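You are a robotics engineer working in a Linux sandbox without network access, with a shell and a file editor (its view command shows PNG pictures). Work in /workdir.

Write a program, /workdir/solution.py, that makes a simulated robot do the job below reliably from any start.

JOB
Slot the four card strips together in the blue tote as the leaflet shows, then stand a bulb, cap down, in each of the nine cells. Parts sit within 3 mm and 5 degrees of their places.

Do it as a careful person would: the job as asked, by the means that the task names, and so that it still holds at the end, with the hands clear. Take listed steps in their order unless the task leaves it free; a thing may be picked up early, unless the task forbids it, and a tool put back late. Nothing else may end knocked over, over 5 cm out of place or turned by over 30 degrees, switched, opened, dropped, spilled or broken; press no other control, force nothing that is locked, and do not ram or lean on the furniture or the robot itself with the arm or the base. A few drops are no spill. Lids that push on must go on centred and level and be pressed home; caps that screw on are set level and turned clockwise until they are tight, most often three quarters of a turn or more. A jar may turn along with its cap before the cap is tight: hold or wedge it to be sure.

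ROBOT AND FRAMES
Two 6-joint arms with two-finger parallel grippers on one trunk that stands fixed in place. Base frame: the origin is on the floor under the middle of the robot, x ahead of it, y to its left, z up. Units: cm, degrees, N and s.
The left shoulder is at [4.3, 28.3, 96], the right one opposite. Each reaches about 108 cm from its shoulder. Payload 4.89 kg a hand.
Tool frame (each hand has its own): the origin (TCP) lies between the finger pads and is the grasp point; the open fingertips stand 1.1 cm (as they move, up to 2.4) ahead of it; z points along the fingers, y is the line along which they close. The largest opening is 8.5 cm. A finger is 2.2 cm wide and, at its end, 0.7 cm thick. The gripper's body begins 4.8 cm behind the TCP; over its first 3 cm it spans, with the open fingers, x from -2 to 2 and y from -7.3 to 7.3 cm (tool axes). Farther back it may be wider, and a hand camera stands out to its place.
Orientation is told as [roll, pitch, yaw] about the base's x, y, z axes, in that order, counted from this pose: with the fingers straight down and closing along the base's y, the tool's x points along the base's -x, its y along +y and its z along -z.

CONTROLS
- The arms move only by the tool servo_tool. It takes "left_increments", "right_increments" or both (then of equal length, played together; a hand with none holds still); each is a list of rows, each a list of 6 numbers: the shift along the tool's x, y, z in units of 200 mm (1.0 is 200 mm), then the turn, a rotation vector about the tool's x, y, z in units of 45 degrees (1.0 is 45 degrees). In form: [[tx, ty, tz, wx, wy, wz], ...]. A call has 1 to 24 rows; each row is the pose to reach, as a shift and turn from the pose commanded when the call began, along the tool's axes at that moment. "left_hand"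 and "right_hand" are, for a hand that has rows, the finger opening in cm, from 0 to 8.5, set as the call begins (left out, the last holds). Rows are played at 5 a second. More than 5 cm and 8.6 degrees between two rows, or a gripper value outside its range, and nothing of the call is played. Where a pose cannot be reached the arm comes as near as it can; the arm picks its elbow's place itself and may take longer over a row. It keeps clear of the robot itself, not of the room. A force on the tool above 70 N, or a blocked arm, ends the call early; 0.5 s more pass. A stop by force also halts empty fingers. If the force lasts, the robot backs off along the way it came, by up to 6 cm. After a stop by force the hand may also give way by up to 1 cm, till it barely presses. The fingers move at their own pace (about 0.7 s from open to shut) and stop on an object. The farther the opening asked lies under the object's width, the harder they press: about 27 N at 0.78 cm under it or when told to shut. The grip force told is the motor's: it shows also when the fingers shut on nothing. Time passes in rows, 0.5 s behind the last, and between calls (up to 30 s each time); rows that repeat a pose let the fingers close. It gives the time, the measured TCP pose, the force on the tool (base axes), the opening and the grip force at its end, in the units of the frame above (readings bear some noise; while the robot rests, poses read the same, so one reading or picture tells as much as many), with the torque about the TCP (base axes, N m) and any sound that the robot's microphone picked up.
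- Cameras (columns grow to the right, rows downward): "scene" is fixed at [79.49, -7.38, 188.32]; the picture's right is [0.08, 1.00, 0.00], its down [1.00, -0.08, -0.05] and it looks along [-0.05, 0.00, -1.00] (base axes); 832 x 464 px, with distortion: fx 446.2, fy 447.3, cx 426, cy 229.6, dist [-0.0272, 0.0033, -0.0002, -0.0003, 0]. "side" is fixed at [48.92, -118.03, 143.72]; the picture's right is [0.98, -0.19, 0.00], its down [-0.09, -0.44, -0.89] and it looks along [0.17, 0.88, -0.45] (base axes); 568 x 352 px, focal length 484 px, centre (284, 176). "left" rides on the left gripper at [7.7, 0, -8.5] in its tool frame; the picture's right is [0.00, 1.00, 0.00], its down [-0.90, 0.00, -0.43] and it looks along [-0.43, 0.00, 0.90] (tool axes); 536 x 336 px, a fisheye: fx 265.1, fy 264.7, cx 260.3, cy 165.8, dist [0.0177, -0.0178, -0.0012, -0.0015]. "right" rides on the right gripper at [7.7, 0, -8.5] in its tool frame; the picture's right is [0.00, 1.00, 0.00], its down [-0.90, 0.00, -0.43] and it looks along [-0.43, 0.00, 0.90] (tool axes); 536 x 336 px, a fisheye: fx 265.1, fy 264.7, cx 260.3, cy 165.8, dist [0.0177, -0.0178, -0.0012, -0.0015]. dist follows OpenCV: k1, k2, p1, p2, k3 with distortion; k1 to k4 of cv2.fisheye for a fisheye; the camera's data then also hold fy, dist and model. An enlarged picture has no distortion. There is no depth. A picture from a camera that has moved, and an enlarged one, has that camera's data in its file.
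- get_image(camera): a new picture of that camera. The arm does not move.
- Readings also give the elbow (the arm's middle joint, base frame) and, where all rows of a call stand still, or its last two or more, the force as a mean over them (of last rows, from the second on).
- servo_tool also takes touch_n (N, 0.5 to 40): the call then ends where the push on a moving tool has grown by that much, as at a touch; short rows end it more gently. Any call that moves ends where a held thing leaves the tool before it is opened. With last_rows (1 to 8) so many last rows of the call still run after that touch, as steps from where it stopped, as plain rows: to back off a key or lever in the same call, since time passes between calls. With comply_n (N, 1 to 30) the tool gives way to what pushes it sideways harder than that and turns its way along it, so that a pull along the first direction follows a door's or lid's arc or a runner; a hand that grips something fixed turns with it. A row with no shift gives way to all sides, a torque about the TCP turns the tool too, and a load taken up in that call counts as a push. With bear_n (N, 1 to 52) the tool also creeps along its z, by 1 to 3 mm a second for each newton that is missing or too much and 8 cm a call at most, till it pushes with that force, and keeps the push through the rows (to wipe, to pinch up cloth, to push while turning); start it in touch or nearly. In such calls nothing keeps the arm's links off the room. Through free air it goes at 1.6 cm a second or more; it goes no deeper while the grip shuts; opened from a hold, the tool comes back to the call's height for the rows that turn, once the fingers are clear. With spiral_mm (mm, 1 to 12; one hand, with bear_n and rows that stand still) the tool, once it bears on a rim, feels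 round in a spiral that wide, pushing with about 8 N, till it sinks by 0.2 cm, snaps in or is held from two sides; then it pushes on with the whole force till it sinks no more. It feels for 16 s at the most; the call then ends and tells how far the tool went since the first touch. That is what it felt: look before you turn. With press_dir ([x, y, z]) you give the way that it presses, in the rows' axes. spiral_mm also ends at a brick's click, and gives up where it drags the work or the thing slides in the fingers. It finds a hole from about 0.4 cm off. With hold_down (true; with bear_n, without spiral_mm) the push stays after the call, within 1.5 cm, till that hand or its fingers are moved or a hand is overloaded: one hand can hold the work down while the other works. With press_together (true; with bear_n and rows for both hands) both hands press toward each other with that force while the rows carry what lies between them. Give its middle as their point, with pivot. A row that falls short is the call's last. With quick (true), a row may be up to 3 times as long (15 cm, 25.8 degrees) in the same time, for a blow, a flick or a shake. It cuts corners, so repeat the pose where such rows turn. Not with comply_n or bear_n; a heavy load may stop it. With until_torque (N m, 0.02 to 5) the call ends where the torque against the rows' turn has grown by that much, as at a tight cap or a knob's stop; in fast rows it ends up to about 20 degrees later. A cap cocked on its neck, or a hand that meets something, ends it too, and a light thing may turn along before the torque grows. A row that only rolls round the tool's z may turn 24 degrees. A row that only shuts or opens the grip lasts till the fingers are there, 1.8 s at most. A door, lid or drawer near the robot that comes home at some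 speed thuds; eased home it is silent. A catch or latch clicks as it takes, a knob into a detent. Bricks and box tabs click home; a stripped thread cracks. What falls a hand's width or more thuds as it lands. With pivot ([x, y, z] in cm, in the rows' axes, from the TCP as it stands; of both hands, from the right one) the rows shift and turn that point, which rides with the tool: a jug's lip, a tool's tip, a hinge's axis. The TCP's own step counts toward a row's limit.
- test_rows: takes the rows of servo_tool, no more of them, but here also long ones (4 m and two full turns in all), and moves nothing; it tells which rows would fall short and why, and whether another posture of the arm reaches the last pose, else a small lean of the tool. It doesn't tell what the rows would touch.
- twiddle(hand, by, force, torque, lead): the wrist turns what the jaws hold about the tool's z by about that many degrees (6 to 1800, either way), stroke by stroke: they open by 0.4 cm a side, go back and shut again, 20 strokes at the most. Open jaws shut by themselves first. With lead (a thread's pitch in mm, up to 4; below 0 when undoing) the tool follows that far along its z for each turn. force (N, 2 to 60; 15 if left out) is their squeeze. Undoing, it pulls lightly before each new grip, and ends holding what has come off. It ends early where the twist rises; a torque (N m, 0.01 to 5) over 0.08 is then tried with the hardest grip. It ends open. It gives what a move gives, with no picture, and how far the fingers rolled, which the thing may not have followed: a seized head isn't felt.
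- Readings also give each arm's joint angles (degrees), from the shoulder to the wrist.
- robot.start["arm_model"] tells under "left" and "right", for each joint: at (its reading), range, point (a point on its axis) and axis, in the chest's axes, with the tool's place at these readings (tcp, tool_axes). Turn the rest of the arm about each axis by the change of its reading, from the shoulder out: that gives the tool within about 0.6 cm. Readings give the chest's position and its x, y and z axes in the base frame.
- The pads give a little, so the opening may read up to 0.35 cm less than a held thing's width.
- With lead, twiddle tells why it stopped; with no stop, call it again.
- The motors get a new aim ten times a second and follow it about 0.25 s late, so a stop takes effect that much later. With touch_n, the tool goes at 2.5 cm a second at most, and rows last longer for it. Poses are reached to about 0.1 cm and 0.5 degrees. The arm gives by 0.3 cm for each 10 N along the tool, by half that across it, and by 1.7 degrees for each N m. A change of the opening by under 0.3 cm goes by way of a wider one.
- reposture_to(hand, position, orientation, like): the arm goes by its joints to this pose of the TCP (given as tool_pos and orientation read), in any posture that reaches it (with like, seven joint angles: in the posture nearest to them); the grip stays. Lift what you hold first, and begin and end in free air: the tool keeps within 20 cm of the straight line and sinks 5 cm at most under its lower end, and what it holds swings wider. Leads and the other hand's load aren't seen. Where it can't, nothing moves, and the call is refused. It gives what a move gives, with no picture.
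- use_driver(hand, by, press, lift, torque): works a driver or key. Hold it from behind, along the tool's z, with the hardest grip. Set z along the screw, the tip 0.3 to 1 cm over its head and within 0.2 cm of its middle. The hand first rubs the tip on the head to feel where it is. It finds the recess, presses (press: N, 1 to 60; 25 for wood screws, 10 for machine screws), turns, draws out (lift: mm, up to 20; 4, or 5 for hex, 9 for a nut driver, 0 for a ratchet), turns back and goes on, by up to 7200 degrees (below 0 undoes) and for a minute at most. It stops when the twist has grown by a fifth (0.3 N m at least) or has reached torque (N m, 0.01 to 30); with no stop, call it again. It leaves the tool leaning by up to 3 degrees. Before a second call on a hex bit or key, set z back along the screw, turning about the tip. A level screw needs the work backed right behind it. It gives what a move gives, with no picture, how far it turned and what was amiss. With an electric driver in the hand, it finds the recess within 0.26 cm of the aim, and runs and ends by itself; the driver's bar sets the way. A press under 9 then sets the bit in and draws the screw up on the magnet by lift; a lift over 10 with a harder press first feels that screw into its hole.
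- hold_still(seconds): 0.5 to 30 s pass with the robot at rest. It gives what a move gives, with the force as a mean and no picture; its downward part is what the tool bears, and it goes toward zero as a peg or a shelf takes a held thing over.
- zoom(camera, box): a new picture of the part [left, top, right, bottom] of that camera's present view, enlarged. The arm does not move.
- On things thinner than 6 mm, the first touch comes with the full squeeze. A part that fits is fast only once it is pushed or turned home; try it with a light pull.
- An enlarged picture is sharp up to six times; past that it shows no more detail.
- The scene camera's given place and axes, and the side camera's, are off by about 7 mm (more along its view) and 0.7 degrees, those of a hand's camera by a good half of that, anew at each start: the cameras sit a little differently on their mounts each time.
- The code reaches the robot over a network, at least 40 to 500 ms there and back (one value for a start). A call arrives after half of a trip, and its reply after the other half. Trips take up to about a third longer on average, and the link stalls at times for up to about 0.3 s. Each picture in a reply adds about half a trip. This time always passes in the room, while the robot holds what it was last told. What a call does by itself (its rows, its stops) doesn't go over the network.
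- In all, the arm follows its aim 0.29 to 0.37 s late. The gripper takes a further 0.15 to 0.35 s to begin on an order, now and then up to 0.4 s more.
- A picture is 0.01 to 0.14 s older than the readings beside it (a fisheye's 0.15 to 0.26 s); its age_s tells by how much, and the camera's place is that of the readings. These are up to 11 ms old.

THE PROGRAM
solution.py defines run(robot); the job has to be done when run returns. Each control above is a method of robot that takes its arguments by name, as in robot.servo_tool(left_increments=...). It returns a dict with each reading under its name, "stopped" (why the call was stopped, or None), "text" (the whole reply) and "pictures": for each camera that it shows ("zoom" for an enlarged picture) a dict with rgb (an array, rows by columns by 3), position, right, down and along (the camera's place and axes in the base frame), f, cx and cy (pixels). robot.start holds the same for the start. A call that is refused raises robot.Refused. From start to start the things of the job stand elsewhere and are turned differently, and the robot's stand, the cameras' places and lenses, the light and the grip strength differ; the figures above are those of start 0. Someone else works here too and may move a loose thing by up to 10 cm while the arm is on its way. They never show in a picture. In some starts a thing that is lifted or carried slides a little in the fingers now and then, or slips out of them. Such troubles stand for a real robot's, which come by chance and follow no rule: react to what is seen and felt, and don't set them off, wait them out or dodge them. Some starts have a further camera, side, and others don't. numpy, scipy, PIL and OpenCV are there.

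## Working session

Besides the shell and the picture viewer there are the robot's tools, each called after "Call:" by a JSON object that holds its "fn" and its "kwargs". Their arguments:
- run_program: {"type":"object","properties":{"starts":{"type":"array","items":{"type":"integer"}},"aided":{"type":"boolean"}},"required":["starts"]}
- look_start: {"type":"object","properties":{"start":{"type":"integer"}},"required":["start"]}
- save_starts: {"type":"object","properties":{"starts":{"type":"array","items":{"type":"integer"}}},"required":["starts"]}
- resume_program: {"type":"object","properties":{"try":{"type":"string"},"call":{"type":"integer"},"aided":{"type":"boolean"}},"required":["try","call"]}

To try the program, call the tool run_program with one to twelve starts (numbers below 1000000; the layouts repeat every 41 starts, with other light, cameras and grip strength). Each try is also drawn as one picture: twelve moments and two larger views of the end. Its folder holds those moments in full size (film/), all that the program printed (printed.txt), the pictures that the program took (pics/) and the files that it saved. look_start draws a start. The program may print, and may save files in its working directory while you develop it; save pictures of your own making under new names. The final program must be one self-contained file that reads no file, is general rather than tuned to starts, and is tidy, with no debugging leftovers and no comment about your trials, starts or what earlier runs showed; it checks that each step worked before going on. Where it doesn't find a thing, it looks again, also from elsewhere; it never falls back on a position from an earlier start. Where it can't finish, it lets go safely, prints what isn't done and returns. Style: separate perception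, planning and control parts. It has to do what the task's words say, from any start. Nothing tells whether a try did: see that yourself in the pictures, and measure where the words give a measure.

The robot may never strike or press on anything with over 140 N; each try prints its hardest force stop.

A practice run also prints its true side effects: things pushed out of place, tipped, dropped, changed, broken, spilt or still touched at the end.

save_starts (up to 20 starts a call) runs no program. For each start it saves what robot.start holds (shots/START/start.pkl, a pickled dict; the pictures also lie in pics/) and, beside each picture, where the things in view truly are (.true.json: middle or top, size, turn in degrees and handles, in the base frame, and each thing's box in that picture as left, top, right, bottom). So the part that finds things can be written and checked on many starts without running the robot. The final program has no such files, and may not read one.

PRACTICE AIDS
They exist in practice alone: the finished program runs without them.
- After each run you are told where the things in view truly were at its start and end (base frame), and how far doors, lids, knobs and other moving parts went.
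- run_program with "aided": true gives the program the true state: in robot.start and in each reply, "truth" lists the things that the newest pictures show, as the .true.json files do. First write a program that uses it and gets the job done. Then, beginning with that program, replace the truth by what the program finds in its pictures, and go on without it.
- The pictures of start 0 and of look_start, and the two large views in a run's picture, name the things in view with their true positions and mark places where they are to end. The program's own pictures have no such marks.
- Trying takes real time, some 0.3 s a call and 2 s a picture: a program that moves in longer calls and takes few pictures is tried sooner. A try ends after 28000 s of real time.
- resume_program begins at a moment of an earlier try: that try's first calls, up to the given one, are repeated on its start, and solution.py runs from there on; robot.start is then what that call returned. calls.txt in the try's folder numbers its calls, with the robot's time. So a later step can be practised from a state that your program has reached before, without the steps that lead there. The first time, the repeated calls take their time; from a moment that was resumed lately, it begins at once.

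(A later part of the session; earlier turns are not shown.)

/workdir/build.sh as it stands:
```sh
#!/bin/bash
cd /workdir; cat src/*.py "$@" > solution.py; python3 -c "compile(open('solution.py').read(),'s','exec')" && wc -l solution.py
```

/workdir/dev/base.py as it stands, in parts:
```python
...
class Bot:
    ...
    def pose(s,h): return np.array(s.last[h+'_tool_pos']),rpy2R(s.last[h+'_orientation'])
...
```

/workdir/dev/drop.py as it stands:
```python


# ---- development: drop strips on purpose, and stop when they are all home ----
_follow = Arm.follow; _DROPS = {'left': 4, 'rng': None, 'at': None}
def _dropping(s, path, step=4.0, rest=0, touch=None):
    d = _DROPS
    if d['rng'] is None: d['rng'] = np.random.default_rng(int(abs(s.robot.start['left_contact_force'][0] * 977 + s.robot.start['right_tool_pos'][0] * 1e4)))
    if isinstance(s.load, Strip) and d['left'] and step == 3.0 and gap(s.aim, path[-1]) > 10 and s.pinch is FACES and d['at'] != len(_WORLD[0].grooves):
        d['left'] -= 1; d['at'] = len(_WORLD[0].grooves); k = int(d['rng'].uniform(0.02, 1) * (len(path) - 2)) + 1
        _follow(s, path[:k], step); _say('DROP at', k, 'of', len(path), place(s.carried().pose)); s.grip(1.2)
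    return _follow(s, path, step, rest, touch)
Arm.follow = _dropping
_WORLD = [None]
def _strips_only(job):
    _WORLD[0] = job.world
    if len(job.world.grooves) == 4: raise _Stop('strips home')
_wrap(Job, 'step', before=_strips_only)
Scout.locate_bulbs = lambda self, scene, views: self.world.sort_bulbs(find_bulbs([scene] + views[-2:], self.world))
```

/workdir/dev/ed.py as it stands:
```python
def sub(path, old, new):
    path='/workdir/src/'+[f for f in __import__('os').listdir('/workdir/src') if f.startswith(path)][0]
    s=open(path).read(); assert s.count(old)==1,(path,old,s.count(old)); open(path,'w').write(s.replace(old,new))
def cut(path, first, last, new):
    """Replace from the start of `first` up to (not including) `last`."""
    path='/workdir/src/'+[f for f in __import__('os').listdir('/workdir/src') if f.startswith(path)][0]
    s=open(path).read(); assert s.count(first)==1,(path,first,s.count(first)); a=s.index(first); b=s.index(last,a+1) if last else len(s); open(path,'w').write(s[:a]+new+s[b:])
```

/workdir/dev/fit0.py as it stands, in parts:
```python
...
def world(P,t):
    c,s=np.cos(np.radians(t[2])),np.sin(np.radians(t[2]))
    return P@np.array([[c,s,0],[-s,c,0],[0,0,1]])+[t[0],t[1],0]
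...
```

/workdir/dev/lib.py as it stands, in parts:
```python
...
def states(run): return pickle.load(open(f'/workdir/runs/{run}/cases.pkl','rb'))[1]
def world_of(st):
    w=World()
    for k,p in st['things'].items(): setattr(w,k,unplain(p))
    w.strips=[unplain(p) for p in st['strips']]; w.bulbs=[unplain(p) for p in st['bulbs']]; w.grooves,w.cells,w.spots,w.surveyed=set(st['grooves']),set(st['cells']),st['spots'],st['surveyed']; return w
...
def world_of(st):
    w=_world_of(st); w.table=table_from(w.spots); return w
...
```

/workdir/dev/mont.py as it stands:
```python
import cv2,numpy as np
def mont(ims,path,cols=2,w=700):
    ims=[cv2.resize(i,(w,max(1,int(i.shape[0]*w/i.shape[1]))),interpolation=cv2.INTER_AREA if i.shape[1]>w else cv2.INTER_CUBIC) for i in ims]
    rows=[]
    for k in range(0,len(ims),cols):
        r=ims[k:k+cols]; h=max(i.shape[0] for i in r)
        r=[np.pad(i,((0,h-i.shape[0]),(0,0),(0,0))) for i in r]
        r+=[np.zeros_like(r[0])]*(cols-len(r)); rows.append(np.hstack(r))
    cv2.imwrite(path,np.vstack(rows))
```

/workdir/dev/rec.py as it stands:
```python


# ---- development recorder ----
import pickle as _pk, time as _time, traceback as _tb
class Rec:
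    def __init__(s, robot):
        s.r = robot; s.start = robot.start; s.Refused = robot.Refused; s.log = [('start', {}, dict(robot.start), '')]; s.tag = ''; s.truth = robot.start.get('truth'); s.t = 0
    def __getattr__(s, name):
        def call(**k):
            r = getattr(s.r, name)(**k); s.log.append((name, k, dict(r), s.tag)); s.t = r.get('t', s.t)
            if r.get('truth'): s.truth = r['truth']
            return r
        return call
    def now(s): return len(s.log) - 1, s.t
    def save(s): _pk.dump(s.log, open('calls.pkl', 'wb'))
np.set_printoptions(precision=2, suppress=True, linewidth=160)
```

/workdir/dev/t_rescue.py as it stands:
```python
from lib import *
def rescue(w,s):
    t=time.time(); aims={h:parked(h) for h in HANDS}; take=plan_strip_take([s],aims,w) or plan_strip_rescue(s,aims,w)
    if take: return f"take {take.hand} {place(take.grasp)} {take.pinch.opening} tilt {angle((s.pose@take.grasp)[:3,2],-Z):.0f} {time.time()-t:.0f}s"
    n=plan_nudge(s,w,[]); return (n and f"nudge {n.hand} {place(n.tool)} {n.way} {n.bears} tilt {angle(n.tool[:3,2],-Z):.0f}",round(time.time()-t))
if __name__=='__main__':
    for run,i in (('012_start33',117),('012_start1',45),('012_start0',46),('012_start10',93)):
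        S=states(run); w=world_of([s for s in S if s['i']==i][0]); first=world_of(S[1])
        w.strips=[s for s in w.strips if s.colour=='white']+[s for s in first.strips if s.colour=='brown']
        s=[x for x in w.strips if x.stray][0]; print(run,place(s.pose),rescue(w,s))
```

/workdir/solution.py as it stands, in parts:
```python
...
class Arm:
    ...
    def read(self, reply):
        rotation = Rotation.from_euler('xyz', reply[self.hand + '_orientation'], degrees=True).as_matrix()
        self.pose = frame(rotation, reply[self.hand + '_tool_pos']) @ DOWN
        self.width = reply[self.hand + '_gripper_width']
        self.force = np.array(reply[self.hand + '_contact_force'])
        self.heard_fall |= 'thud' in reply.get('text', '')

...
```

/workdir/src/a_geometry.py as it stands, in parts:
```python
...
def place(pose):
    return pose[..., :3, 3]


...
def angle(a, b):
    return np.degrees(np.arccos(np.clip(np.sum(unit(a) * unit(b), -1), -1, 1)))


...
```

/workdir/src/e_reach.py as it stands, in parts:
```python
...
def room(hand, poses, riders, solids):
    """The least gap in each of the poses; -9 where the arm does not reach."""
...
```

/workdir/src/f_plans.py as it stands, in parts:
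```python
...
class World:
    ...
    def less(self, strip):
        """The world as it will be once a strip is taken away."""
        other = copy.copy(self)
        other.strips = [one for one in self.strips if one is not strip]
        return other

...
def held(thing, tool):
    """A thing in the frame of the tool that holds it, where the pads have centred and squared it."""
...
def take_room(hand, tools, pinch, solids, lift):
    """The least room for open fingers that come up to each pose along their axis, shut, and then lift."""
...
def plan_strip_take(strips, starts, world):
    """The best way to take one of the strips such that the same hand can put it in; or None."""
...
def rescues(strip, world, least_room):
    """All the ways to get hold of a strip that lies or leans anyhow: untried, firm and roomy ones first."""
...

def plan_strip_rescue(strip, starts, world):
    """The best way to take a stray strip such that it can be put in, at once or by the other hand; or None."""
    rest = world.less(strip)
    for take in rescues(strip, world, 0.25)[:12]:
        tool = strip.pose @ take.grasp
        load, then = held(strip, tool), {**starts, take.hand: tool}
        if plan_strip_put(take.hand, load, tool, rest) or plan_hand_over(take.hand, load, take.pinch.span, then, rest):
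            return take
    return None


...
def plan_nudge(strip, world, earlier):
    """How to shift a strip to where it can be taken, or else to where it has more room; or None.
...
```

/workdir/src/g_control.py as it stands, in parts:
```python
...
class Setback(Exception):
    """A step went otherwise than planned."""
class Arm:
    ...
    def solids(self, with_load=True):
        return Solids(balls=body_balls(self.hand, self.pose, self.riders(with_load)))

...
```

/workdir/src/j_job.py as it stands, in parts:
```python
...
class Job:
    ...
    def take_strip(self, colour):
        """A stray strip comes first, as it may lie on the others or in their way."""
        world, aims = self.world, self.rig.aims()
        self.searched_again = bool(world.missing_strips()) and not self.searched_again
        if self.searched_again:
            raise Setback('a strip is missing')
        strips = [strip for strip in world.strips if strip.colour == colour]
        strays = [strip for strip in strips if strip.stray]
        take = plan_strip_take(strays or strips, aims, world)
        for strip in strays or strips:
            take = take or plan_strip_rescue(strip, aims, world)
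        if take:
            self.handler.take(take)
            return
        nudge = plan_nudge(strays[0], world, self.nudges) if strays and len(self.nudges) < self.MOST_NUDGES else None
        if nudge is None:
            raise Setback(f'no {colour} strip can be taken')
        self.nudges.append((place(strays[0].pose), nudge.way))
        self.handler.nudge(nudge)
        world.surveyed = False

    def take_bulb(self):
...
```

View /workdir/view/m.png

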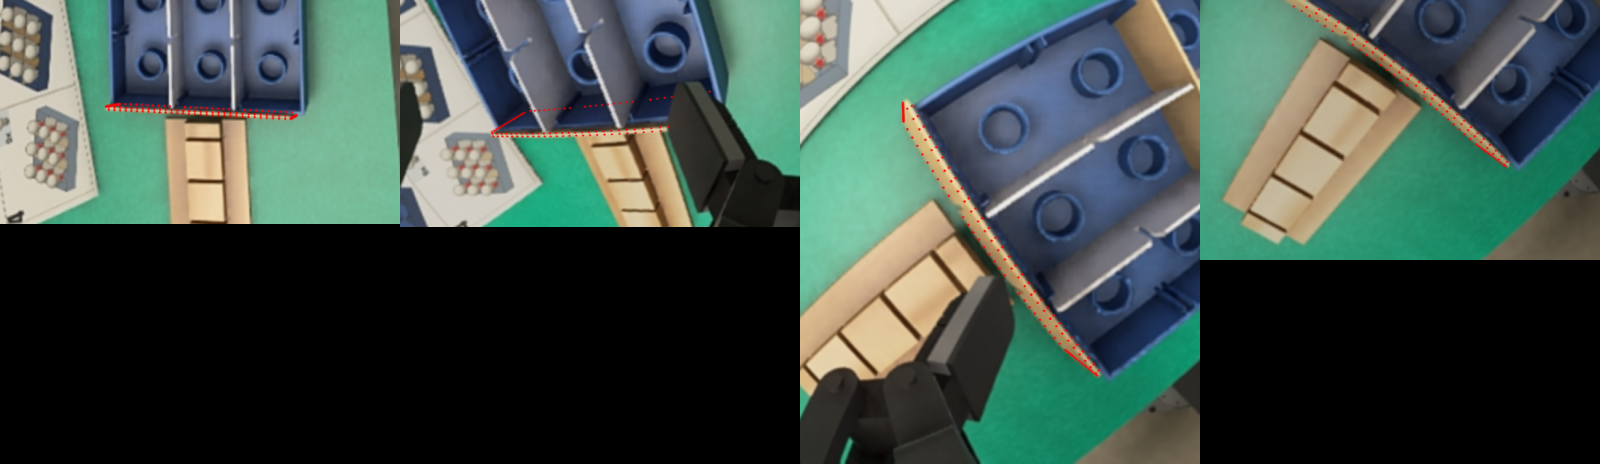

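```bash
cd /workdir/dev; python3 - <<'E'
from ed import *
sub('f','''def plan_strip_rescue(strip, starts, world):
    """The best way to take a stray strip such that it can be put in, at once or by the other hand; or None."""
    rest = world.less(strip)
    for take in rescues(strip, world, 0.25)[:12]:
        tool = strip.pose @ take.grasp
        load, then = held(strip, tool), {**starts, take.hand: tool}
''','''def plan_strip_rescue(strips, starts, world, least_room):
    """The best way to take a stray strip such that it can be put in, at once or by the other hand; or None."""
    for take in (take for strip in strips for take in rescues(strip, world, least_room)[:12]):
        tool, rest = take.thing.pose @ take.grasp, world.less(take.thing)
        load, then = held(take.thing, tool), {**starts, take.hand: tool}
''')
sub('j','''        """A stray strip comes first, as it may lie on the others or in their way."""
''','''        """A stray strip comes first, as it may lie on the others or in their way.

        Where the fingers have too little room it is nudged free, and only failing that taken as it lies."""
''')
sub('j','''        take = plan_strip_take(strays or strips, aims, world)
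        for strip in strays or strips:
            take = take or plan_strip_rescue(strip, aims, world)
        if take:
            self.handler.take(take)
            return
        nudge = plan_nudge(strays[0], world, self.nudges) if strays and len(self.nudges) < self.MOST_NUDGES else None
        if nudge is None:
            raise Setback(f'no {colour} strip can be taken')
        self.nudges.append((place(strays[0].pose), nudge.way))
        self.handler.nudge(nudge)
        world.surveyed = False
''','''        take = plan_strip_take(strays or strips, aims, world) or plan_strip_rescue(strays or strips, aims, world, 0.25)
        if take is None and strays and self.nudge(strays[0]):
            return
        for least_room in (0.0, -0.2):
            take = take or plan_strip_rescue(strays or strips, aims, world, least_room)
        if take is None:
            raise Setback(f'no {colour} strip can be taken')
        self.handler.take(take)

    def nudge(self, strip):
        """Shift a strip toward more room. Returns whether there was a way to."""
        nudge = plan_nudge(strip, self.world, self.nudges) if len(self.nudges) < self.MOST_NUDGES else None
        if nudge:
            self.nudges.append((place(strip.pose), nudge.way))
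            self.handler.nudge(nudge)
            self.world.surveyed = False
        return nudge is not None
''')
E
sed -i 's/plan_strip_rescue(s,aims,w)/plan_strip_rescue([s],aims,w,.25)/' t_rescue.py
python3 - <<'E'
from lib import *
run='033_start143'
for st in states(run)[-6:]:
    w=world_of(st)
    if not st['surveyed'] or not w.strips: continue
    aims={h:a[0] for h,a in st['arms'].items()}; s=w.strips[0]
    for r in (0,-0.2):
        t=plan_strip_rescue([s],aims,w,r)
        print(st['i'],r,t and (t.hand,place(t.grasp),t.pinch.opening,round(angle((s.pose@t.grasp)[:3,2],-Z)),take_room(t.hand,(s.pose@t.grasp)[None],t.pinch,w.solids(s),6)))
E
```

```text
192 0 ('left', array([0.  , 0.79, 4.45]), 3.0, 13, array([0.15]))
192 -0.2 ('left', array([0.  , 0.6 , 3.59]), 3.0, 13, array([-0.12]))
207 0 ('left', array([ 0.  , -0.79,  4.45]), 3.0, 13, array([0.11]))
207 -0.2 ('left', array([ 0.  , -0.6 ,  3.59]), 3.0, 13, array([-0.1]))
221 0 ('left', array([0.  , 0.79, 4.45]), 3.0, 13, array([0.12]))
221 -0.2 ('left', array([0.  , 0.6 , 3.59]), 3.0, 13, array([-0.11]))
```

```bash
cd /workdir; sed "s/'left': 4/'left': 0/" dev/drop.py > dev/drop0.py; ./build.sh dev/rec.py dev/trace.py dev/drop0.py
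```

```text
2661 solution.py
```

Call:
{"fn": "resume_program", "kwargs": {"try": "033_start143", "call": 177, "aided": true}}

```text
start 143: the program ran to its end; ended at 567 s after 56 calls; force stops 0; side effects: none; picture: runs/034_start143/film.png
truly, at the start (base frame, cm): divider tote middle [80.7, -0.1, 76.8], turned 87.0 degrees; white partition strip middle [83.2, 31.7, 78.1], turned -2.0 degrees; brown partition strip middle [83.0, 26.7, 78.1], turned -2.0 degrees; white partition strip middle [82.9, 21.7, 78.1], turned -2.0 degrees; brown partition strip middle [82.7, 16.7, 78.1], turned -2.0 degrees; pearl bulb middle [70.0, -48.8, 78.4], turned -41.0 degrees; pearl bulb middle [101.0, -30.5, 78.4], turned -167.0 degrees; pearl bulb middle [65.3, -30.0, 78.4], turned 0.0 degrees; pearl bulb middle [78.2, -48.6, 78.4], turned 77.0 degrees; pearl bulb middle [90.6, -51.1, 78.4], turned 153.0 degrees; pearl bulb middle [92.6, -17.8, 78.4], turned 178.0 degrees; pearl bulb middle [72.5, -16.4, 77.0], turned -77.0 degrees; pearl bulb middle [83.0, -27.3, 79.0], turned -155.0 degrees; pearl bulb middle [86.3, -38.3, 79.0], turned 33.0 degrees; strip holder middle [82.9, 24.2, 75.3], turned -92.0 degrees
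truly, at the end (base frame, cm): divider tote middle [80.6, -1.0, 76.8], turned 87.0 degrees; white partition strip middle [84.2, -1.2, 77.7], turned -93.0 degrees; brown partition strip middle [80.3, -4.9, 77.7], turned -3.0 degrees; white partition strip middle [76.8, -0.8, 77.7], turned -93.0 degrees; brown partition strip middle [80.7, 3.0, 77.7], turned -3.0 degrees; pearl bulb middle [70.0, -48.8, 78.4], turned -41.0 degrees; pearl bulb middle [101.0, -30.5, 78.4], turned -167.0 degrees; pearl bulb middle [65.3, -30.0, 78.4], turned 0.0 degrees; pearl bulb middle [78.2, -48.6, 78.4], turned 77.0 degrees; pearl bulb middle [90.6, -51.1, 78.4], turned 153.0 degrees; pearl bulb middle [92.6, -17.8, 78.4], turned 178.0 degrees; pearl bulb middle [72.5, -17.0, 77.5], turned -80.0 degrees; pearl bulb middle [83.0, -27.3, 79.0], turned -155.0 degrees; pearl bulb middle [86.3, -38.3, 79.0], turned 33.0 degrees; strip holder middle [82.9, 24.3, 75.3], turned -92.0 degrees; leaflet middle [108.9, 4.4, 87.3], turned -84.0 degrees
Setback: a tray is no longer in its place.
STOP strips home
calls 56 t 566
```

```bash
cd /workdir; grep -E "TAKE|PUT|SETBACK|  stray|DROP|NUDGE|HANDED|seized|follow|held|fit " runs/034_start143/log.txt | cut -c1-200 | tail -24; cat dev/dropb.py
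```

```text
 15  455.9    fit is_home Strip 0.72 [ 0.04  0.02 -0.04  0.42  0.1  -0.07]
 15  455.9    fit is_home Strip 0.68 [-0.01 -0.01 -0.02 -0.22  0.1  -0.13]
 15  455.9    fit is_home Strip 0.78 [ 0.05 -0.02 -0.04 -0.06  0.06  0.08]
 15  455.9    fit is_home Strip 0.24 [ 0.03 -0.05 -0.88 -0.11  0.11 -0.04]
 25  482.2   stray brown [83.07 24.17 74.  ] [18, 20, 23, 25, 1] brown [82.52 13.03 77.29] yaw 176.6 tilt 11.7 err [ 0.12 -0.17 -0.01] true yaw -3.0 tilt 12 0.94
 25  482.2 TAKE left brown [82.52 13.03 77.29] yaw 176.6 tilt 11.7 err [ 0.12 -0.17 -0.01] true yaw -3.0 tilt 12 [ 0.   -0.79  4.45] tool tilt 13 lean 25 open 3.0
 28  508.3    fit still_there Strip 0.97 [ 0.04 -0.08 -0.02  0.02  0.04  0.02]
 30  512.8    follow left free left [-0.1   0.06 -0.02] F [ 0.6 -1.3 -0.7]
 31  514.4   seized 0.43
 36  523.4   held 0.91 [-0.    0.05 -0.12  0.22  0.05  0.04] brown [81.18  3.8  87.75] yaw 176.9 tilt 5.1 err [ 0.08 -0.1   0.05] true yaw -3.0 tilt 5
 36  523.4    fit check_load Tote 0.34 [ 0.22  0.12  0.   -0.    0.   -0.2 ]
 36  523.4 SETBACK in check_load a tray is no longer in its place
 42  539.1    fit locate_tote Tote 0.95 [-1.16  0.16 -0.   -0.   -0.   -0.33]
 47  549.2   held 0.88 [-0.04  0.03 -0.    0.41  0.03 -0.07] brown [80.77  2.83 87.74] yaw 176.4 tilt 5.1 err [ 0.07 -0.07  0.04] true yaw -4.0 tilt 5
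 47  549.2    fit check_load Tote 0.97 [ 0.08 -0.03  0.   -0.    0.    0.08]
 49  554.8    follow left free left [ 0.19 -0.16  0.01] F [ 0.  -1.4  0.5]
 51  559.9    follow left free left [ 0.06  0.01 -0.29] F [-1.4  0.8  5.7]
 56  566.0    fit is_home Strip 0.75 [ 0.05  0.01 -0.   -0.05  0.05  0.1 ]
 56  566.0 PUT strip [('brown', -1), ('brown', 1), ('white', -1), ('white', 1)]


# ---- development: drop bulbs on purpose ----
_follow = Arm.follow; _DROPS = {'left': 3, 'rng': None, 'at': None}
def _dropping(s, path, step=4.0, rest=0, touch=None):
    d = _DROPS
    if d['rng'] is None: d['rng'] = np.random.default_rng(int(abs(s.robot.start['left_contact_force'][0] * 977 + s.robot.start['right_tool_pos'][0] * 1e4)))
    n = len(_WORLD[0].cells)
    if isinstance(s.load, Bulb) and d['left'] and step == 3.0 and gap(s.aim, path[-1]) > 10 and n >= 7 - 2 * d['left'] and d['at'] != n:
        d['left'] -= 1; d['at'] = n; k = int(d['rng'].uniform(0.05, 1) * (len(path) - 2)) + 1
        _follow(s, path[:k], step); _say('DROP at', k, 'of', len(path), place(s.carried().pose)); s.grip(5.6)
    return _follow(s, path, step, rest, touch)
Arm.follow = _dropping
_WORLD = [None]
def _note(job): _WORLD[0] = job.world
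_wrap(Job, 'step', before=_note)
```

```bash
cd /workdir; ./build.sh; awk 'length>120{print FILENAME": "FNR}' solution.py; grep -cE "truth|pickle|open\(" solution.py; rm -rf dev/src_v4; cp -r src dev/src_v4; cp solution.py dev/final_v4.py; python3 - <<'E'
import ast,re,collections
s=open('/workdir/solution.py').read(); t=ast.parse(s); W=collections.Counter(re.findall(r'\w+',s))
print('unused:',[n.name for n in ast.walk(t) if isinstance(n,(ast.FunctionDef,ast.ClassDef)) and W[n.name]<2],[n.id for n in ast.walk(t) if isinstance(n,ast.Name) and n.id.isupper() and W[n.id]<2])
E
```

```text
2531 solution.py
0
unused: ['run', '__add__'] []
```

Call:
{"fn": "run_program", "kwargs": {"starts": [167,168,169,170,171,172,173,174,175,176,177,178]}}

```text
start 167: the program ran to its end; ended at 733 s after 341 calls; force stops 0; side effects: none; picture: runs/035_start167/film.png
truly, at the start (base frame, cm): divider tote middle [73.3, 1.1, 76.8], turned 94.0 degrees; white partition strip middle [74.2, 34.7, 78.1], turned 14.0 degrees; brown partition strip middle [75.4, 29.8, 78.1], turned 14.0 degrees; white partition strip middle [76.6, 24.9, 78.1], turned 14.0 degrees; brown partition strip middle [77.8, 20.1, 78.1], turned 14.0 degrees; pearl bulb middle [90.8, -14.7, 78.4], turned -5.0 degrees; pearl bulb middle [78.2, -24.8, 79.0], turned 5.0 degrees; pearl bulb middle [86.6, -25.9, 79.0], turned 133.0 degrees; pearl bulb middle [93.0, -47.2, 78.4], turned 113.0 degrees; pearl bulb middle [95.0, 0.9, 78.4], turned -144.0 degrees; pearl bulb middle [99.7, -35.3, 78.4], turned -71.0 degrees; pearl bulb middle [67.1, -17.3, 78.4], turned 14.0 degrees; pearl bulb middle [66.7, -31.4, 78.4], turned 126.0 degrees; pearl bulb middle [72.2, -46.3, 76.0],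 turned 6.0 degrees; strip holder middle [76.0, 27.4, 75.3], turned -76.0 degrees
truly, at the end (base frame, cm): divider tote middle [73.5, 1.0, 76.8], turned 94.0 degrees; white partition strip middle [77.2, 1.2, 77.7], turned -86.0 degrees; brown partition strip middle [73.8, -3.0, 77.7], turned 4.0 degrees; white partition strip middle [69.8, 0.7, 77.7], turned -86.0 degrees; brown partition strip middle [73.2, 5.0, 77.7], turned 4.0 degrees; pearl bulb middle [72.9, 9.0, 78.8], turned 51.0 degrees; pearl bulb middle [74.0, -6.9, 78.8], turned 101.0 degrees; pearl bulb middle [65.6, 8.5, 78.8], turned -161.0 degrees; pearl bulb middle [73.4, 0.9, 78.8], turned -151.0 degrees; pearl bulb middle [81.4, -6.4, 78.8], turned 113.0 degrees; pearl bulb middle [80.8, 1.6, 78.8], turned -80.0 degrees; pearl bulb middle [66.0, 0.5, 78.8], turned -135.0 degrees; pearl bulb middle [66.6, -7.5, 78.8], turned 118.0 degrees; pearl bulb middle [80.3, 9.5, 78.8], turned 87.0 degrees
Setback: something was heard to fall.
Done: four strips and nine bulbs are in the tote.

start 168: the program ran to its end; ended at 749 s after 315 calls; force stops 0; side effects: none; picture: runs/035_start168/film.png
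truly, at the start (base frame, cm): divider tote middle [79.6, 15.3, 76.8], turned 0.0 degrees; white partition strip middle [80.6, 53.1, 78.1], turned 13.0 degrees; brown partition strip middle [81.7, 48.2, 78.1], turned 13.0 degrees; white partition strip middle [82.8, 43.3, 78.1], turned 13.0 degrees; brown partition strip middle [83.9, 38.4, 78.1], turned 13.0 degrees; pearl bulb middle [88.3, -2.5, 78.4], turned 99.0 degrees; pearl bulb middle [85.5, -15.5, 79.0], turned -53.0 degrees; pearl bulb middle [97.7, -23.3, 78.4], turned 110.0 degrees; pearl bulb middle [77.5, -7.5, 79.0], turned 21.0 degrees; pearl bulb middle [77.5, -15.5, 79.0], turned 58.0 degrees; pearl bulb middle [79.9, -36.4, 78.4], turned 175.0 degrees; pearl bulb middle [61.4, -8.8, 78.4], turned -146.0 degrees; pearl bulb middle [74.7, -28.7, 78.4], turned 18.0 degrees; pearl bulb middle [60.0, -26.3, 78.4], turned 90.0 degrees; bulb carrier middle [77.5, -15.5, 75.4], turned -90.0 degrees
truly, at the end (base frame, cm): divider tote middle [79.7, 15.1, 76.8], turned 0.0 degrees; white partition strip middle [79.7, 11.5, 77.7], turned 0.0 degrees; brown partition strip middle [83.6, 15.1, 77.7], turned -90.0 degrees; white partition strip middle [79.7, 18.9, 77.7], turned 0.0 degrees; brown partition strip middle [75.7, 15.2, 77.7], turned -90.0 degrees; pearl bulb middle [87.6, 22.6, 78.8], turned 107.0 degrees; pearl bulb middle [79.7, 22.4, 78.8], turned -26.0 degrees; pearl bulb middle [87.6, 15.2, 78.8], turned -136.0 degrees; pearl bulb middle [87.7, 7.8, 78.8], turned -47.0 degrees; pearl bulb middle [79.7, 15.1, 78.8], turned 0.0 degrees; pearl bulb middle [71.7, 22.5, 78.8], turned -43.0 degrees; pearl bulb middle [71.8, 15.1, 78.8], turned -93.0 degrees; pearl bulb middle [79.7,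 7.8, 78.8], turned 141.0 degrees; pearl bulb middle [71.7, 7.8, 78.8], turned -141.0 degrees
Done: four strips and nine bulbs are in the tote.

start 169: the program ran to its end; ended at 681 s after 345 calls; force stops 0; side effects: none; picture: runs/035_start169/film.png
truly, at the start (base frame, cm): divider tote middle [74.7, -4.8, 76.8], turned -90.0 degrees; white partition strip middle [66.6, 28.7, 78.1], turned 11.0 degrees; brown partition strip middle [67.5, 23.8, 78.1], turned 11.0 degrees; white partition strip middle [68.5, 18.9, 78.1], turned 11.0 degrees; brown partition strip middle [69.4, 14.0, 78.1], turned 11.0 degrees; pearl bulb middle [93.3, -33.3, 78.4], turned 116.0 degrees; pearl bulb middle [75.9, -34.4, 79.0], turned 115.0 degrees; pearl bulb middle [75.9, -43.9, 79.0], turned -39.0 degrees; pearl bulb middle [56.1, -6.9, 78.4], turned 29.0 degrees; pearl bulb middle [86.4, -54.1, 78.4], turned -139.0 degrees; pearl bulb middle [55.6, -40.9, 78.4], turned 50.0 degrees; pearl bulb middle [80.0, -22.8, 78.4], turned 8.0 degrees; pearl bulb middle [57.8, -19.4, 78.4], turned 101.0 degrees; pearl bulb middle [57.1, -56.3, 78.4], turned 140.0 degrees; bulb carrier middle [72.5, -35.5, 75.4], turned -90.0 degrees; strip holder middle [68.0, 21.3, 75.3], turned -79.0 degrees
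truly, at the end (base frame, cm): divider tote middle [74.7, -4.7, 76.8], turned -90.0 degrees; white partition strip middle [78.4, -4.6, 77.7], turned -90.0 degrees; brown partition strip middle [74.7, -8.7, 77.7], turned 0.0 degrees; white partition strip middle [71.0, -4.7, 77.7], turned -90.0 degrees; brown partition strip middle [74.7, -0.7, 77.7], turned 0.0 degrees; pearl bulb middle [82.0, 3.4, 78.8], turned -152.0 degrees; pearl bulb middle [82.0, -12.6, 78.8], turned 159.0 degrees; pearl bulb middle [74.6, -4.6, 78.8], turned 0.0 degrees; pearl bulb middle [67.2, 3.2, 78.8], turned 172.0 degrees; pearl bulb middle [82.0, -4.7, 78.8], turned -6.0 degrees; pearl bulb middle [67.2, -12.7, 78.8], turned 93.0 degrees; pearl bulb middle [74.6, 3.3, 78.8], turned -33.0 degrees; pearl bulb middle [74.7, -12.6, 78.8], turned 169.0 degrees; pearl bulb middle [67.4, -4.8, 78.8], turned 173.0 degrees
Done: four strips and nine bulbs are in the tote.

start 170: the program ran to its end; ended at 694 s after 337 calls; force stops 0; side effects: none; picture: runs/035_start170/film.png
truly, at the start (base frame, cm): divider tote middle [79.0, -4.6, 76.8], turned -7.0 degrees; white partition strip middle [87.9, 30.2, 78.1], turned -11.0 degrees; brown partition strip middle [86.9, 25.3, 78.1], turned -11.0 degrees; white partition strip middle [86.0, 20.4, 78.1], turned -11.0 degrees; brown partition strip middle [85.0, 15.5, 78.1], turned -11.0 degrees; pearl bulb middle [87.0, -28.7, 79.0], turned -35.0 degrees; pearl bulb middle [99.2, -36.0, 78.4], turned 107.0 degrees; pearl bulb middle [84.4, -52.3, 78.4], turned -64.0 degrees; pearl bulb middle [65.6, -27.5, 78.4], turned -5.0 degrees; pearl bulb middle [96.5, -53.8, 78.4], turned 131.0 degrees; pearl bulb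 middle [83.8, -38.5, 79.0], turned -82.0 degrees; pearl bulb middle [65.4, -34.7, 78.4], turned -89.0 degrees; pearl bulb middle [77.4, -30.7, 79.0], turned -59.0 degrees; pearl bulb middle [64.6, -44.8, 78.4], turned 13.0 degrees; bulb carrier middle [82.5, -35.5, 75.4], turned -90.0 degrees; strip holder middle [86.5, 22.8, 75.3], turned -101.0 degrees
truly, at the end (base frame, cm): divider tote middle [79.1, -4.5, 76.8], turned -7.0 degrees; white partition strip middle [78.7, -8.1, 77.7], turned -7.0 degrees; brown partition strip middle [83.1, -5.0, 77.7], turned -97.0 degrees; white partition strip middle [79.6, -0.8, 77.7], turned -7.0 degrees; brown partition strip middle [75.2, -4.0, 77.7], turned -97.0 degrees; pearl bulb middle [70.2, -10.8, 78.8], turned -80.0 degrees; pearl bulb middle [88.0, 1.9, 78.8], turned -173.0 degrees; pearl bulb middle [80.0, 2.9, 78.8], turned 2.0 degrees; pearl bulb middle [72.1, 3.9, 78.8], turned 71.0 degrees; pearl bulb middle [86.9, -5.5, 78.8], turned 152.0 degrees; pearl bulb middle [86.1, -12.8, 78.8], turned -142.0 degrees; pearl bulb middle [78.1, -11.8, 78.8], turned -69.0 degrees; pearl bulb middle [79.1, -4.6, 78.8], turned -83.0 degrees; pearl bulb middle [71.1, -3.5, 78.8], turned -122.0 degrees
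Setback: the fingers did not get hold.
Done: four strips and nine bulbs are in the tote.

start 171: the program ran to its end; ended at 837 s after 363 calls; force stops 0; side effects: none; picture: runs/035_start171/film.png
truly, at the start (base frame, cm): divider tote middle [78.6, 10.7, 76.8], turned -163.0 degrees; white partition strip middle [77.8, 46.1, 78.1], turned 2.0 degrees; brown partition strip middle [78.0, 41.1, 78.1], turned 2.0 degrees; white partition strip middle [78.2, 36.1, 78.1], turned 2.0 degrees; brown partition strip middle [78.4, 31.1, 78.1], turned 2.0 degrees; pearl bulb middle [93.3, -20.7, 78.4], turned 55.0 degrees; pearl bulb middle [102.0, -25.8, 78.4], turned -24.0 degrees; pearl bulb middle [86.4, -4.4, 76.0], turned 9.0 degrees; pearl bulb middle [77.5, -12.5, 79.0], turned 21.0 degrees; pearl bulb middle [79.8, -37.8, 78.4], turned 86.0 degrees; pearl bulb middle [77.5, -28.5, 79.0], turned 95.0 degrees; pearl bulb middle [60.7, -10.3, 78.4], turned -34.0 degrees; pearl bulb middle [62.6, -18.1, 78.4], turned -170.0 degrees; pearl bulb middle [60.9, -27.7, 78.4], turned 7.0 degrees; bulb carrier middle [77.5, -20.5, 75.4], turned -90.0 degrees; strip holder middle [78.1, 38.6, 75.3], turned -88.0 degrees
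truly, at the end (base frame, cm): divider tote middle [78.6, 10.7, 76.8], turned -163.0 degrees; white partition strip middle [79.8, 7.2, 77.7], turned 17.0 degrees; brown partition strip middle [82.4, 11.9, 77.7], turned -73.0 degrees; white partition strip middle [77.6, 14.3, 77.7], turned 17.0 degrees; brown partition strip middle [74.8, 9.5, 77.7], turned -73.0 degrees; pearl bulb middle [86.3, 13.1, 78.8], turned -171.0 degrees; pearl bulb middle [84.1, 20.2, 78.8], turned 86.0 degrees; pearl bulb middle [73.1, 1.3, 78.8], turned -9.0 degrees; pearl bulb middle [88.4, 6.0, 78.8], turned 106.0 degrees; pearl bulb middle [76.5, 17.8, 78.8], turned -115.0 degrees; pearl bulb middle [78.7, 10.7, 78.8], turned 110.0 degrees; pearl bulb middle [80.8, 3.7, 78.8], turned -19.0 degrees; pearl bulb middle [68.9, 15.4, 78.8], turned -49.0 degrees; pearl bulb middle [71.0, 8.4, 78.8], turned -104.0 degrees
Done: four strips and nine bulbs are in the tote.

start 172: the program ran to its end; ended at 616 s after 310 calls; force stops 0; side effects: none; picture: runs/035_start172/film.png
truly, at the start (base frame, cm): divider tote middle [67.5, 0.6, 76.8], turned 96.0 degrees; white partition strip middle [67.2, 38.4, 78.1], turned -10.0 degrees; brown partition strip middle [66.3, 33.5, 78.1], turned -10.0 degrees; white partition strip middle [65.5, 28.6, 78.1], turned -10.0 degrees; brown partition strip middle [64.6, 23.7, 78.1], turned -10.0 degrees; pearl bulb middle [58.8, -28.6, 78.4], turned -103.0 degrees; pearl bulb middle [92.4, -28.6, 78.4], turned -116.0 degrees; pearl bulb middle [85.8, -49.0, 78.4], turned 164.0 degrees; pearl bulb middle [67.6, -26.9, 79.0], turned -21.0 degrees; pearl bulb middle [58.2, -51.0, 78.4], turned 21.0 degrees; pearl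 bulb middle [75.5, -35.0, 79.0], turned -173.0 degrees; pearl bulb middle [67.8, -48.3, 78.4], turned 169.0 degrees; pearl bulb middle [91.3, -37.3, 78.4], turned 99.0 degrees; pearl bulb middle [67.9, -37.5, 79.0], turned 52.0 degrees; strip holder middle [65.9, 31.1, 75.3], turned -100.0 degrees; leaflet middle [94.4, -0.8, 87.3], turned -90.0 degrees
truly, at the end (base frame, cm): divider tote middle [67.6, 0.5, 76.8], turned 96.0 degrees; white partition strip middle [71.3, 0.9, 77.7], turned -84.0 degrees; brown partition strip middle [68.1, -3.5, 77.7], turned 6.0 degrees; white partition strip middle [64.0, 0.1, 77.7], turned -84.0 degrees; brown partition strip middle [67.2, 4.5, 77.7], turned 6.0 degrees; pearl bulb middle [60.2, -0.2, 78.8], turned -140.0 degrees; pearl bulb middle [74.1, 9.2, 78.8], turned -82.0 degrees; pearl bulb middle [66.7, 8.5, 78.8], turned -163.0 degrees; pearl bulb middle [67.6, 0.5, 78.8], turned 38.0 degrees; pearl bulb middle [61.2, -8.2, 78.8], turned -11.0 degrees; pearl bulb middle [75.9, -6.6, 78.8], turned -25.0 degrees; pearl bulb middle [59.4, 7.7, 78.8], turned -53.0 degrees; pearl bulb middle [74.9, 1.3, 78.8], turned -128.0 degrees; pearl bulb middle [68.4, -7.3, 78.8], turned 76.0 degrees
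Done: four strips and nine bulbs are in the tote.

start 173: the program ran to its end; ended at 708 s after 316 calls; force stops 0; side effects: none; picture: runs/035_start173/film.png
truly, at the start (base frame, cm): divider tote middle [66.7, 2.5, 76.8], turned -1.0 degrees; white partition strip middle [72.4, 39.6, 78.1], turned -5.0 degrees; brown partition strip middle [72.0, 34.6, 78.1], turned -5.0 degrees; white partition strip middle [71.6, 29.6, 78.1], turned -5.0 degrees; brown partition strip middle [71.2, 24.7, 78.1], turned -5.0 degrees; pearl bulb middle [75.5, -22.5, 79.0], turned -90.0 degrees; pearl bulb middle [50.9, -23.2, 78.4], turned 13.0 degrees; pearl bulb middle [83.8, -42.3, 78.4], turned -85.0 degrees; pearl bulb middle [65.0, -20.3, 79.0], turned -178.0 degrees; pearl bulb middle [70.7, -31.0, 79.0], turned -63.0 degrees; pearl bulb middle [72.8, -45.5, 78.4], turned -99.0 degrees; pearl bulb middle [58.3, -13.4, 78.4], turned -90.0 degrees; pearl bulb middle [76.8, -14.7, 78.4], turned 24.0 degrees; pearl bulb middle [50.0, -42.5, 78.4], turned 107.0 degrees; bulb carrier middle [67.5, -30.5, 75.4], turned -90.0 degrees; strip holder middle [71.8, 32.1, 75.3], turned -95.0 degrees
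truly, at the end (base frame, cm): divider tote middle [66.8, 2.4, 76.8], turned -1.0 degrees; white partition strip middle [66.6, -1.2, 77.7], turned -1.0 degrees; brown partition strip middle [70.8, 2.3, 77.7], turned -91.0 degrees; white partition strip middle [66.8, 6.1, 77.7], turned -1.0 degrees; brown partition strip middle [62.8, 2.5, 77.7], turned -91.0 degrees; pearl bulb middle [67.0, 9.8, 78.8], turned -49.0 degrees; pearl bulb middle [58.7, 2.7, 78.8], turned -116.0 degrees; pearl bulb middle [75.0, 9.7, 78.8], turned -35.0 degrees; pearl bulb middle [58.9, 10.0, 78.8], turned -122.0 degrees; pearl bulb middle [66.7, 2.4, 78.8], turned 9.0 degrees; pearl bulb middle [74.6, -5.1, 78.8], turned 33.0 degrees; pearl bulb middle [66.7, -4.9, 78.8], turned -104.0 degrees; pearl bulb middle [74.7, 2.2, 78.8], turned 120.0 degrees; pearl bulb middle [58.7, -4.8, 78.8], turned -126.0 degrees
Done: four strips and nine bulbs are in the tote.

start 174: the program ran to its end; ended at 803 s after 368 calls; force stops 0; side effects: none; picture: runs/035_start174/film.png
truly, at the start (base frame, cm): divider tote middle [81.9, 6.8, 76.8], turned -20.0 degrees; white partition strip middle [77.6, 42.2, 78.1], turned -11.0 degrees; brown partition strip middle [76.6, 37.3, 78.1], turned -11.0 degrees; white partition strip middle [75.7, 32.4, 78.1], turned -11.0 degrees; brown partition strip middle [74.8, 27.4, 78.1], turned -11.0 degrees; pearl bulb middle [82.7, -45.5, 78.4], turned -95.0 degrees; pearl bulb middle [98.8, -20.0, 76.0], turned -89.0 degrees; pearl bulb middle [65.0, -28.4, 78.4], turned 11.0 degrees; pearl bulb middle [74.6, -13.5, 76.3], turned 56.0 degrees; pearl bulb middle [87.0, -28.3, 79.0], turned 58.0 degrees; pearl bulb middle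 [93.1, -43.6, 78.4], turned -15.0 degrees; pearl bulb middle [69.6, -43.5, 78.4], turned -153.0 degrees; pearl bulb middle [78.8, -25.5, 79.0], turned -72.0 degrees; pearl bulb middle [111.6, -21.8, 78.4], turned -49.0 degrees; strip holder middle [76.2, 34.8, 75.3], turned -101.0 degrees; bulb carrier middle [82.5, -25.5, 75.4], turned -90.0 degrees
truly, at the end (base frame, cm): divider tote middle [82.1, 6.5, 76.8], turned -20.0 degrees; white partition strip middle [80.9, 3.0, 77.7], turned -20.0 degrees; brown partition strip middle [85.8, 5.2, 77.7], turned -109.0 degrees; white partition strip middle [83.3, 10.0, 77.7], turned -20.0 degrees; brown partition strip middle [78.3, 7.9, 77.7], turned -110.0 degrees; pearl bulb middle [77.1, 16.2, 78.8], turned 104.0 degrees; pearl bulb middle [72.1, 2.2, 78.8], turned -72.0 degrees; pearl bulb middle [74.5, 9.2, 78.8], turned 34.0 degrees; pearl bulb middle [92.0, 10.8, 78.8], turned -38.0 degrees; pearl bulb middle [89.6, 3.9, 78.8], turned -164.0 degrees; pearl bulb middle [84.6, 13.4, 78.8], turned 72.0 degrees; pearl bulb middle [87.2, -3.1, 78.8], turned -39.0 degrees; pearl bulb middle [82.1, 6.6, 78.8], turned 50.0 degrees; pearl bulb middle [79.5, -0.4, 78.8], turned -45.0 degrees
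Setback: the bulb did not stay where it was put.
Done: four strips and nine bulbs are in the tote.

start 175: the program ran to its end; ended at 788 s after 369 calls; force stops 0; side effects: none; picture: runs/035_start175/film.png
truly, at the start (base frame, cm): divider tote middle [77.4, 2.8, 76.8], turned -95.0 degrees; white partition strip middle [71.6, 36.5, 78.1], turned 3.0 degrees; brown partition strip middle [71.9, 31.5, 78.1], turned 3.0 degrees; white partition strip middle [72.2, 26.5, 78.1], turned 3.0 degrees; brown partition strip middle [72.4, 21.6, 78.1], turned 3.0 degrees; pearl bulb middle [88.1, -15.5, 76.0], turned -4.0 degrees; pearl bulb middle [60.3, -20.5, 78.4], turned -86.0 degrees; pearl bulb middle [87.7, -33.1, 79.0], turned -39.0 degrees; pearl bulb middle [77.5, -22.5, 79.0], turned 21.0 degrees; pearl bulb middle [59.4, -29.9, 78.4], turned -170.0 degrees; pearl bulb middle [60.8, -45.2, 78.4], turned -109.0 degrees; pearl bulb middle [84.1, -46.1, 78.4], turned -25.0 degrees; pearl bulb middle [70.5, -45.3, 78.4], turned -155.0 degrees; pearl bulb middle [103.3, -32.0, 78.4], turned -8.0 degrees; bulb carrier middle [77.5, -30.5, 75.4], turned -90.0 degrees; strip holder middle [72.0, 29.0, 75.3], turned -87.0 degrees
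truly, at the end (base frame, cm): divider tote middle [77.7, 2.7, 76.8], turned -95.0 degrees; white partition strip middle [81.5, 2.5, 77.7], turned -95.0 degrees; brown partition strip middle [77.4, -1.2, 77.7], turned -5.0 degrees; white partition strip middle [74.1, 3.1, 77.7], turned -95.0 degrees; brown partition strip middle [78.1, 6.7, 77.7], turned -5.0 degrees; pearl bulb middle [69.8, -4.7, 78.8], turned -51.0 degrees; pearl bulb middle [77.8, 2.8, 78.8], turned -129.0 degrees; pearl bulb middle [78.4, 10.7, 78.8], turned -16.0 degrees; pearl bulb middle [85.8, 10.1, 78.8], turned -116.0 degrees; pearl bulb middle [70.3, 3.3, 78.8], turned -52.0 degrees; pearl bulb middle [77.0, -5.2, 78.8], turned 105.0 degrees; pearl bulb middle [85.2, 2.1, 78.8], turned 11.0 degrees; pearl bulb middle [84.4, -5.8, 78.8], turned 162.0 degrees; pearl bulb middle [71.1, 11.4, 78.8], turned 149.0 degrees
Setback: the thing to be taken is no longer in its place.
Done: four strips and nine bulbs are in the tote.

start 176: the program ran to its end; ended at 652 s after 306 calls; force stops 0; side effects: none; picture: runs/035_start176/film.png
truly, at the start (base frame, cm): divider tote middle [80.7, 0.2, 76.8], turned -74.0 degrees; white partition strip middle [79.0, 38.3, 78.1], turned -23.0 degrees; brown partition strip middle [77.0, 33.7, 78.1], turned -23.0 degrees; white partition strip middle [75.1, 29.1, 78.1], turned -23.0 degrees; brown partition strip middle [73.2, 24.5, 78.1], turned -23.0 degrees; pearl bulb middle [101.5, -40.0, 78.4], turned -165.0 degrees; pearl bulb middle [85.5, -30.5, 79.0], turned -53.0 degrees; pearl bulb middle [68.8, -47.1, 78.4], turned -64.0 degrees; pearl bulb middle [61.6, -6.5, 78.4], turned 104.0 degrees; pearl bulb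 middle [60.8, -38.5, 78.4], turned 16.0 degrees; pearl bulb middle [84.2, -45.3, 78.4], turned -156.0 degrees; pearl bulb middle [60.7, -19.0, 78.4], turned 6.0 degrees; pearl bulb middle [76.6, -25.6, 79.0], turned -56.0 degrees; pearl bulb middle [69.5, -38.5, 79.0], turned -154.0 degrees; strip holder middle [76.1, 31.4, 75.3], turned -113.0 degrees; bulb carrier middle [77.5, -30.5, 75.4], turned -90.0 degrees
truly, at the end (base frame, cm): divider tote middle [80.6, 0.3, 76.8], turned -74.0 degrees; white partition strip middle [84.2, 1.4, 77.7], turned -74.0 degrees; brown partition strip middle [81.8, -3.5, 77.7], turned 16.0 degrees; white partition strip middle [77.1, -0.7, 77.7], turned -74.0 degrees; brown partition strip middle [79.5, 4.2, 77.7], turned 16.0 degrees; pearl bulb middle [85.5, 10.0, 78.8], turned -122.0 degrees; pearl bulb middle [87.7, 2.2, 78.8], turned 127.0 degrees; pearl bulb middle [71.2, 5.9, 78.8], turned 89.0 degrees; pearl bulb middle [80.6, 0.4, 78.8], turned 158.0 degrees; pearl bulb middle [75.7, -9.4, 78.8], turned 124.0 degrees; pearl bulb middle [90.0, -5.2, 78.8], turned -11.0 degrees; pearl bulb middle [73.5, -1.8, 78.8], turned 79.0 degrees; pearl bulb middle [78.4, 8.1, 78.8], turned -77.0 degrees; pearl bulb middle [82.9, -7.4, 78.8], turned 144.0 degrees
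Done: four strips and nine bulbs are in the tote.

start 177: the program ran to its end; ended at 669 s after 314 calls; force stops 0; side effects: none; picture: runs/035_start177/film.png
truly, at the start (base frame, cm): divider tote middle [69.2, 8.4, 76.8], turned -1.0 degrees; white partition strip middle [65.6, 39.5, 78.1], turned 9.0 degrees; brown partition strip middle [66.5, 34.6, 78.1], turned 9.0 degrees; white partition strip middle [67.3, 29.7, 78.1], turned 9.0 degrees; brown partition strip middle [68.1, 24.7, 78.1], turned 9.0 degrees; pearl bulb middle [94.8, -28.2, 78.4], turned -71.0 degrees; pearl bulb middle [55.7, -22.0, 78.4], turned -90.0 degrees; pearl bulb middle [78.8, -9.1, 78.4], turned -22.0 degrees; pearl bulb middle [87.6, 9.1, 78.4], turned -142.0 degrees; pearl bulb middle [72.2, -29.6, 79.0], turned 170.0 degrees; pearl bulb middle [68.4, -44.9, 78.4], turned -142.0 degrees; pearl bulb middle [56.8, -10.9, 78.4], turned 140.0 degrees; pearl bulb middle [63.3, -30.3, 79.0], turned -72.0 degrees; pearl bulb middle [56.1, -31.3, 78.4], turned 101.0 degrees; bulb carrier middle [72.5, -25.5, 75.4], turned -90.0 degrees; strip holder middle [66.9, 32.1, 75.3], turned -81.0 degrees
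truly, at the end (base frame, cm): divider tote middle [69.5, 8.4, 76.8], turned -1.0 degrees; white partition strip middle [69.4, 4.7, 77.7], turned -1.0 degrees; brown partition strip middle [73.5, 8.3, 77.7], turned -91.0 degrees; white partition strip middle [69.6, 12.0, 77.7], turned -1.0 degrees; brown partition strip middle [65.5, 8.5, 77.7], turned -91.0 degrees; pearl bulb middle [77.5, 8.3, 78.8], turned -80.0 degrees; pearl bulb middle [61.5, 8.5, 78.8], turned 37.0 degrees; pearl bulb middle [69.7, 15.8, 78.8], turned -166.0 degrees; pearl bulb middle [77.5, 15.6, 78.8], turned -141.0 degrees; pearl bulb middle [77.2, 0.9, 78.8], turned -155.0 degrees; pearl bulb middle [69.5, 8.4, 78.8], turned -14.0 degrees; pearl bulb middle [61.7, 15.9, 78.8], turned -163.0 degrees; pearl bulb middle [69.3, 1.1, 78.8], turned -26.0 degrees; pearl bulb middle [61.4, 1.2, 78.8], turned 142.0 degrees
Done: four strips and nine bulbs are in the tote.

start 178: the program ran to its end; ended at 831 s after 351 calls; force stops 0; side effects: none; picture: runs/035_start178/film.png
truly, at the start (base frame, cm): divider tote middle [65.1, 7.8, 76.8], turned -1.0 degrees; white partition strip middle [62.4, 48.3, 78.1], turned -15.0 degrees; brown partition strip middle [61.1, 43.4, 78.1], turned -15.0 degrees; white partition strip middle [59.8, 38.6, 78.1], turned -15.0 degrees; brown partition strip middle [58.4, 33.8, 78.1], turned -15.0 degrees; pearl bulb middle [84.6, -10.5, 78.4], turned -3.0 degrees; pearl bulb middle [75.3, -39.6, 78.4], turned 59.0 degrees; pearl bulb middle [86.0, -31.7, 78.4], turned 87.0 degrees; pearl bulb middle [71.3, -17.4, 79.0], turned -109.0 degrees; pearl bulb middle [50.8, -19.3, 78.4], turned -75.0 degrees; pearl bulb middle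 [83.9, -20.5, 76.0], turned 90.0 degrees; pearl bulb middle [51.9, -33.1, 78.4], turned 93.0 degrees; pearl bulb middle [50.4, -11.1, 78.4], turned -41.0 degrees; pearl bulb middle [71.1, -29.2, 79.0], turned 111.0 degrees; bulb carrier middle [67.5, -20.5, 75.4], turned -90.0 degrees; strip holder middle [60.4, 41.0, 75.3], turned -105.0 degrees
truly, at the end (base frame, cm): divider tote middle [65.2, 7.8, 76.8], turned -1.0 degrees; white partition strip middle [65.1, 4.0, 77.7], turned -1.0 degrees; brown partition strip middle [69.1, 7.7, 77.7], turned -92.0 degrees; white partition strip middle [65.3, 11.4, 77.7], turned -1.0 degrees; brown partition strip middle [61.2, 7.8, 77.7], turned -91.0 degrees; pearl bulb middle [73.3, 15.0, 78.8], turned 123.0 degrees; pearl bulb middle [72.9, 0.3, 78.8], turned 5.0 degrees; pearl bulb middle [73.1, 7.7, 78.8], turned 33.0 degrees; pearl bulb middle [65.2, 15.2, 78.8], turned 57.0 degrees; pearl bulb middle [65.1, 0.4, 78.8], turned -69.0 degrees; pearl bulb middle [57.1, 0.5, 78.8], turned 142.0 degrees; pearl bulb middle [57.2, 8.0, 78.8], turned 148.0 degrees; pearl bulb middle [57.3, 15.4, 78.8], turned -170.0 degrees; pearl bulb middle [65.1, 7.8, 78.8], turned -167.0 degrees; strip holder middle [60.3, 40.5, 75.3], turned -106.0 degrees
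Done: four strips and nine bulbs are in the tote.
```

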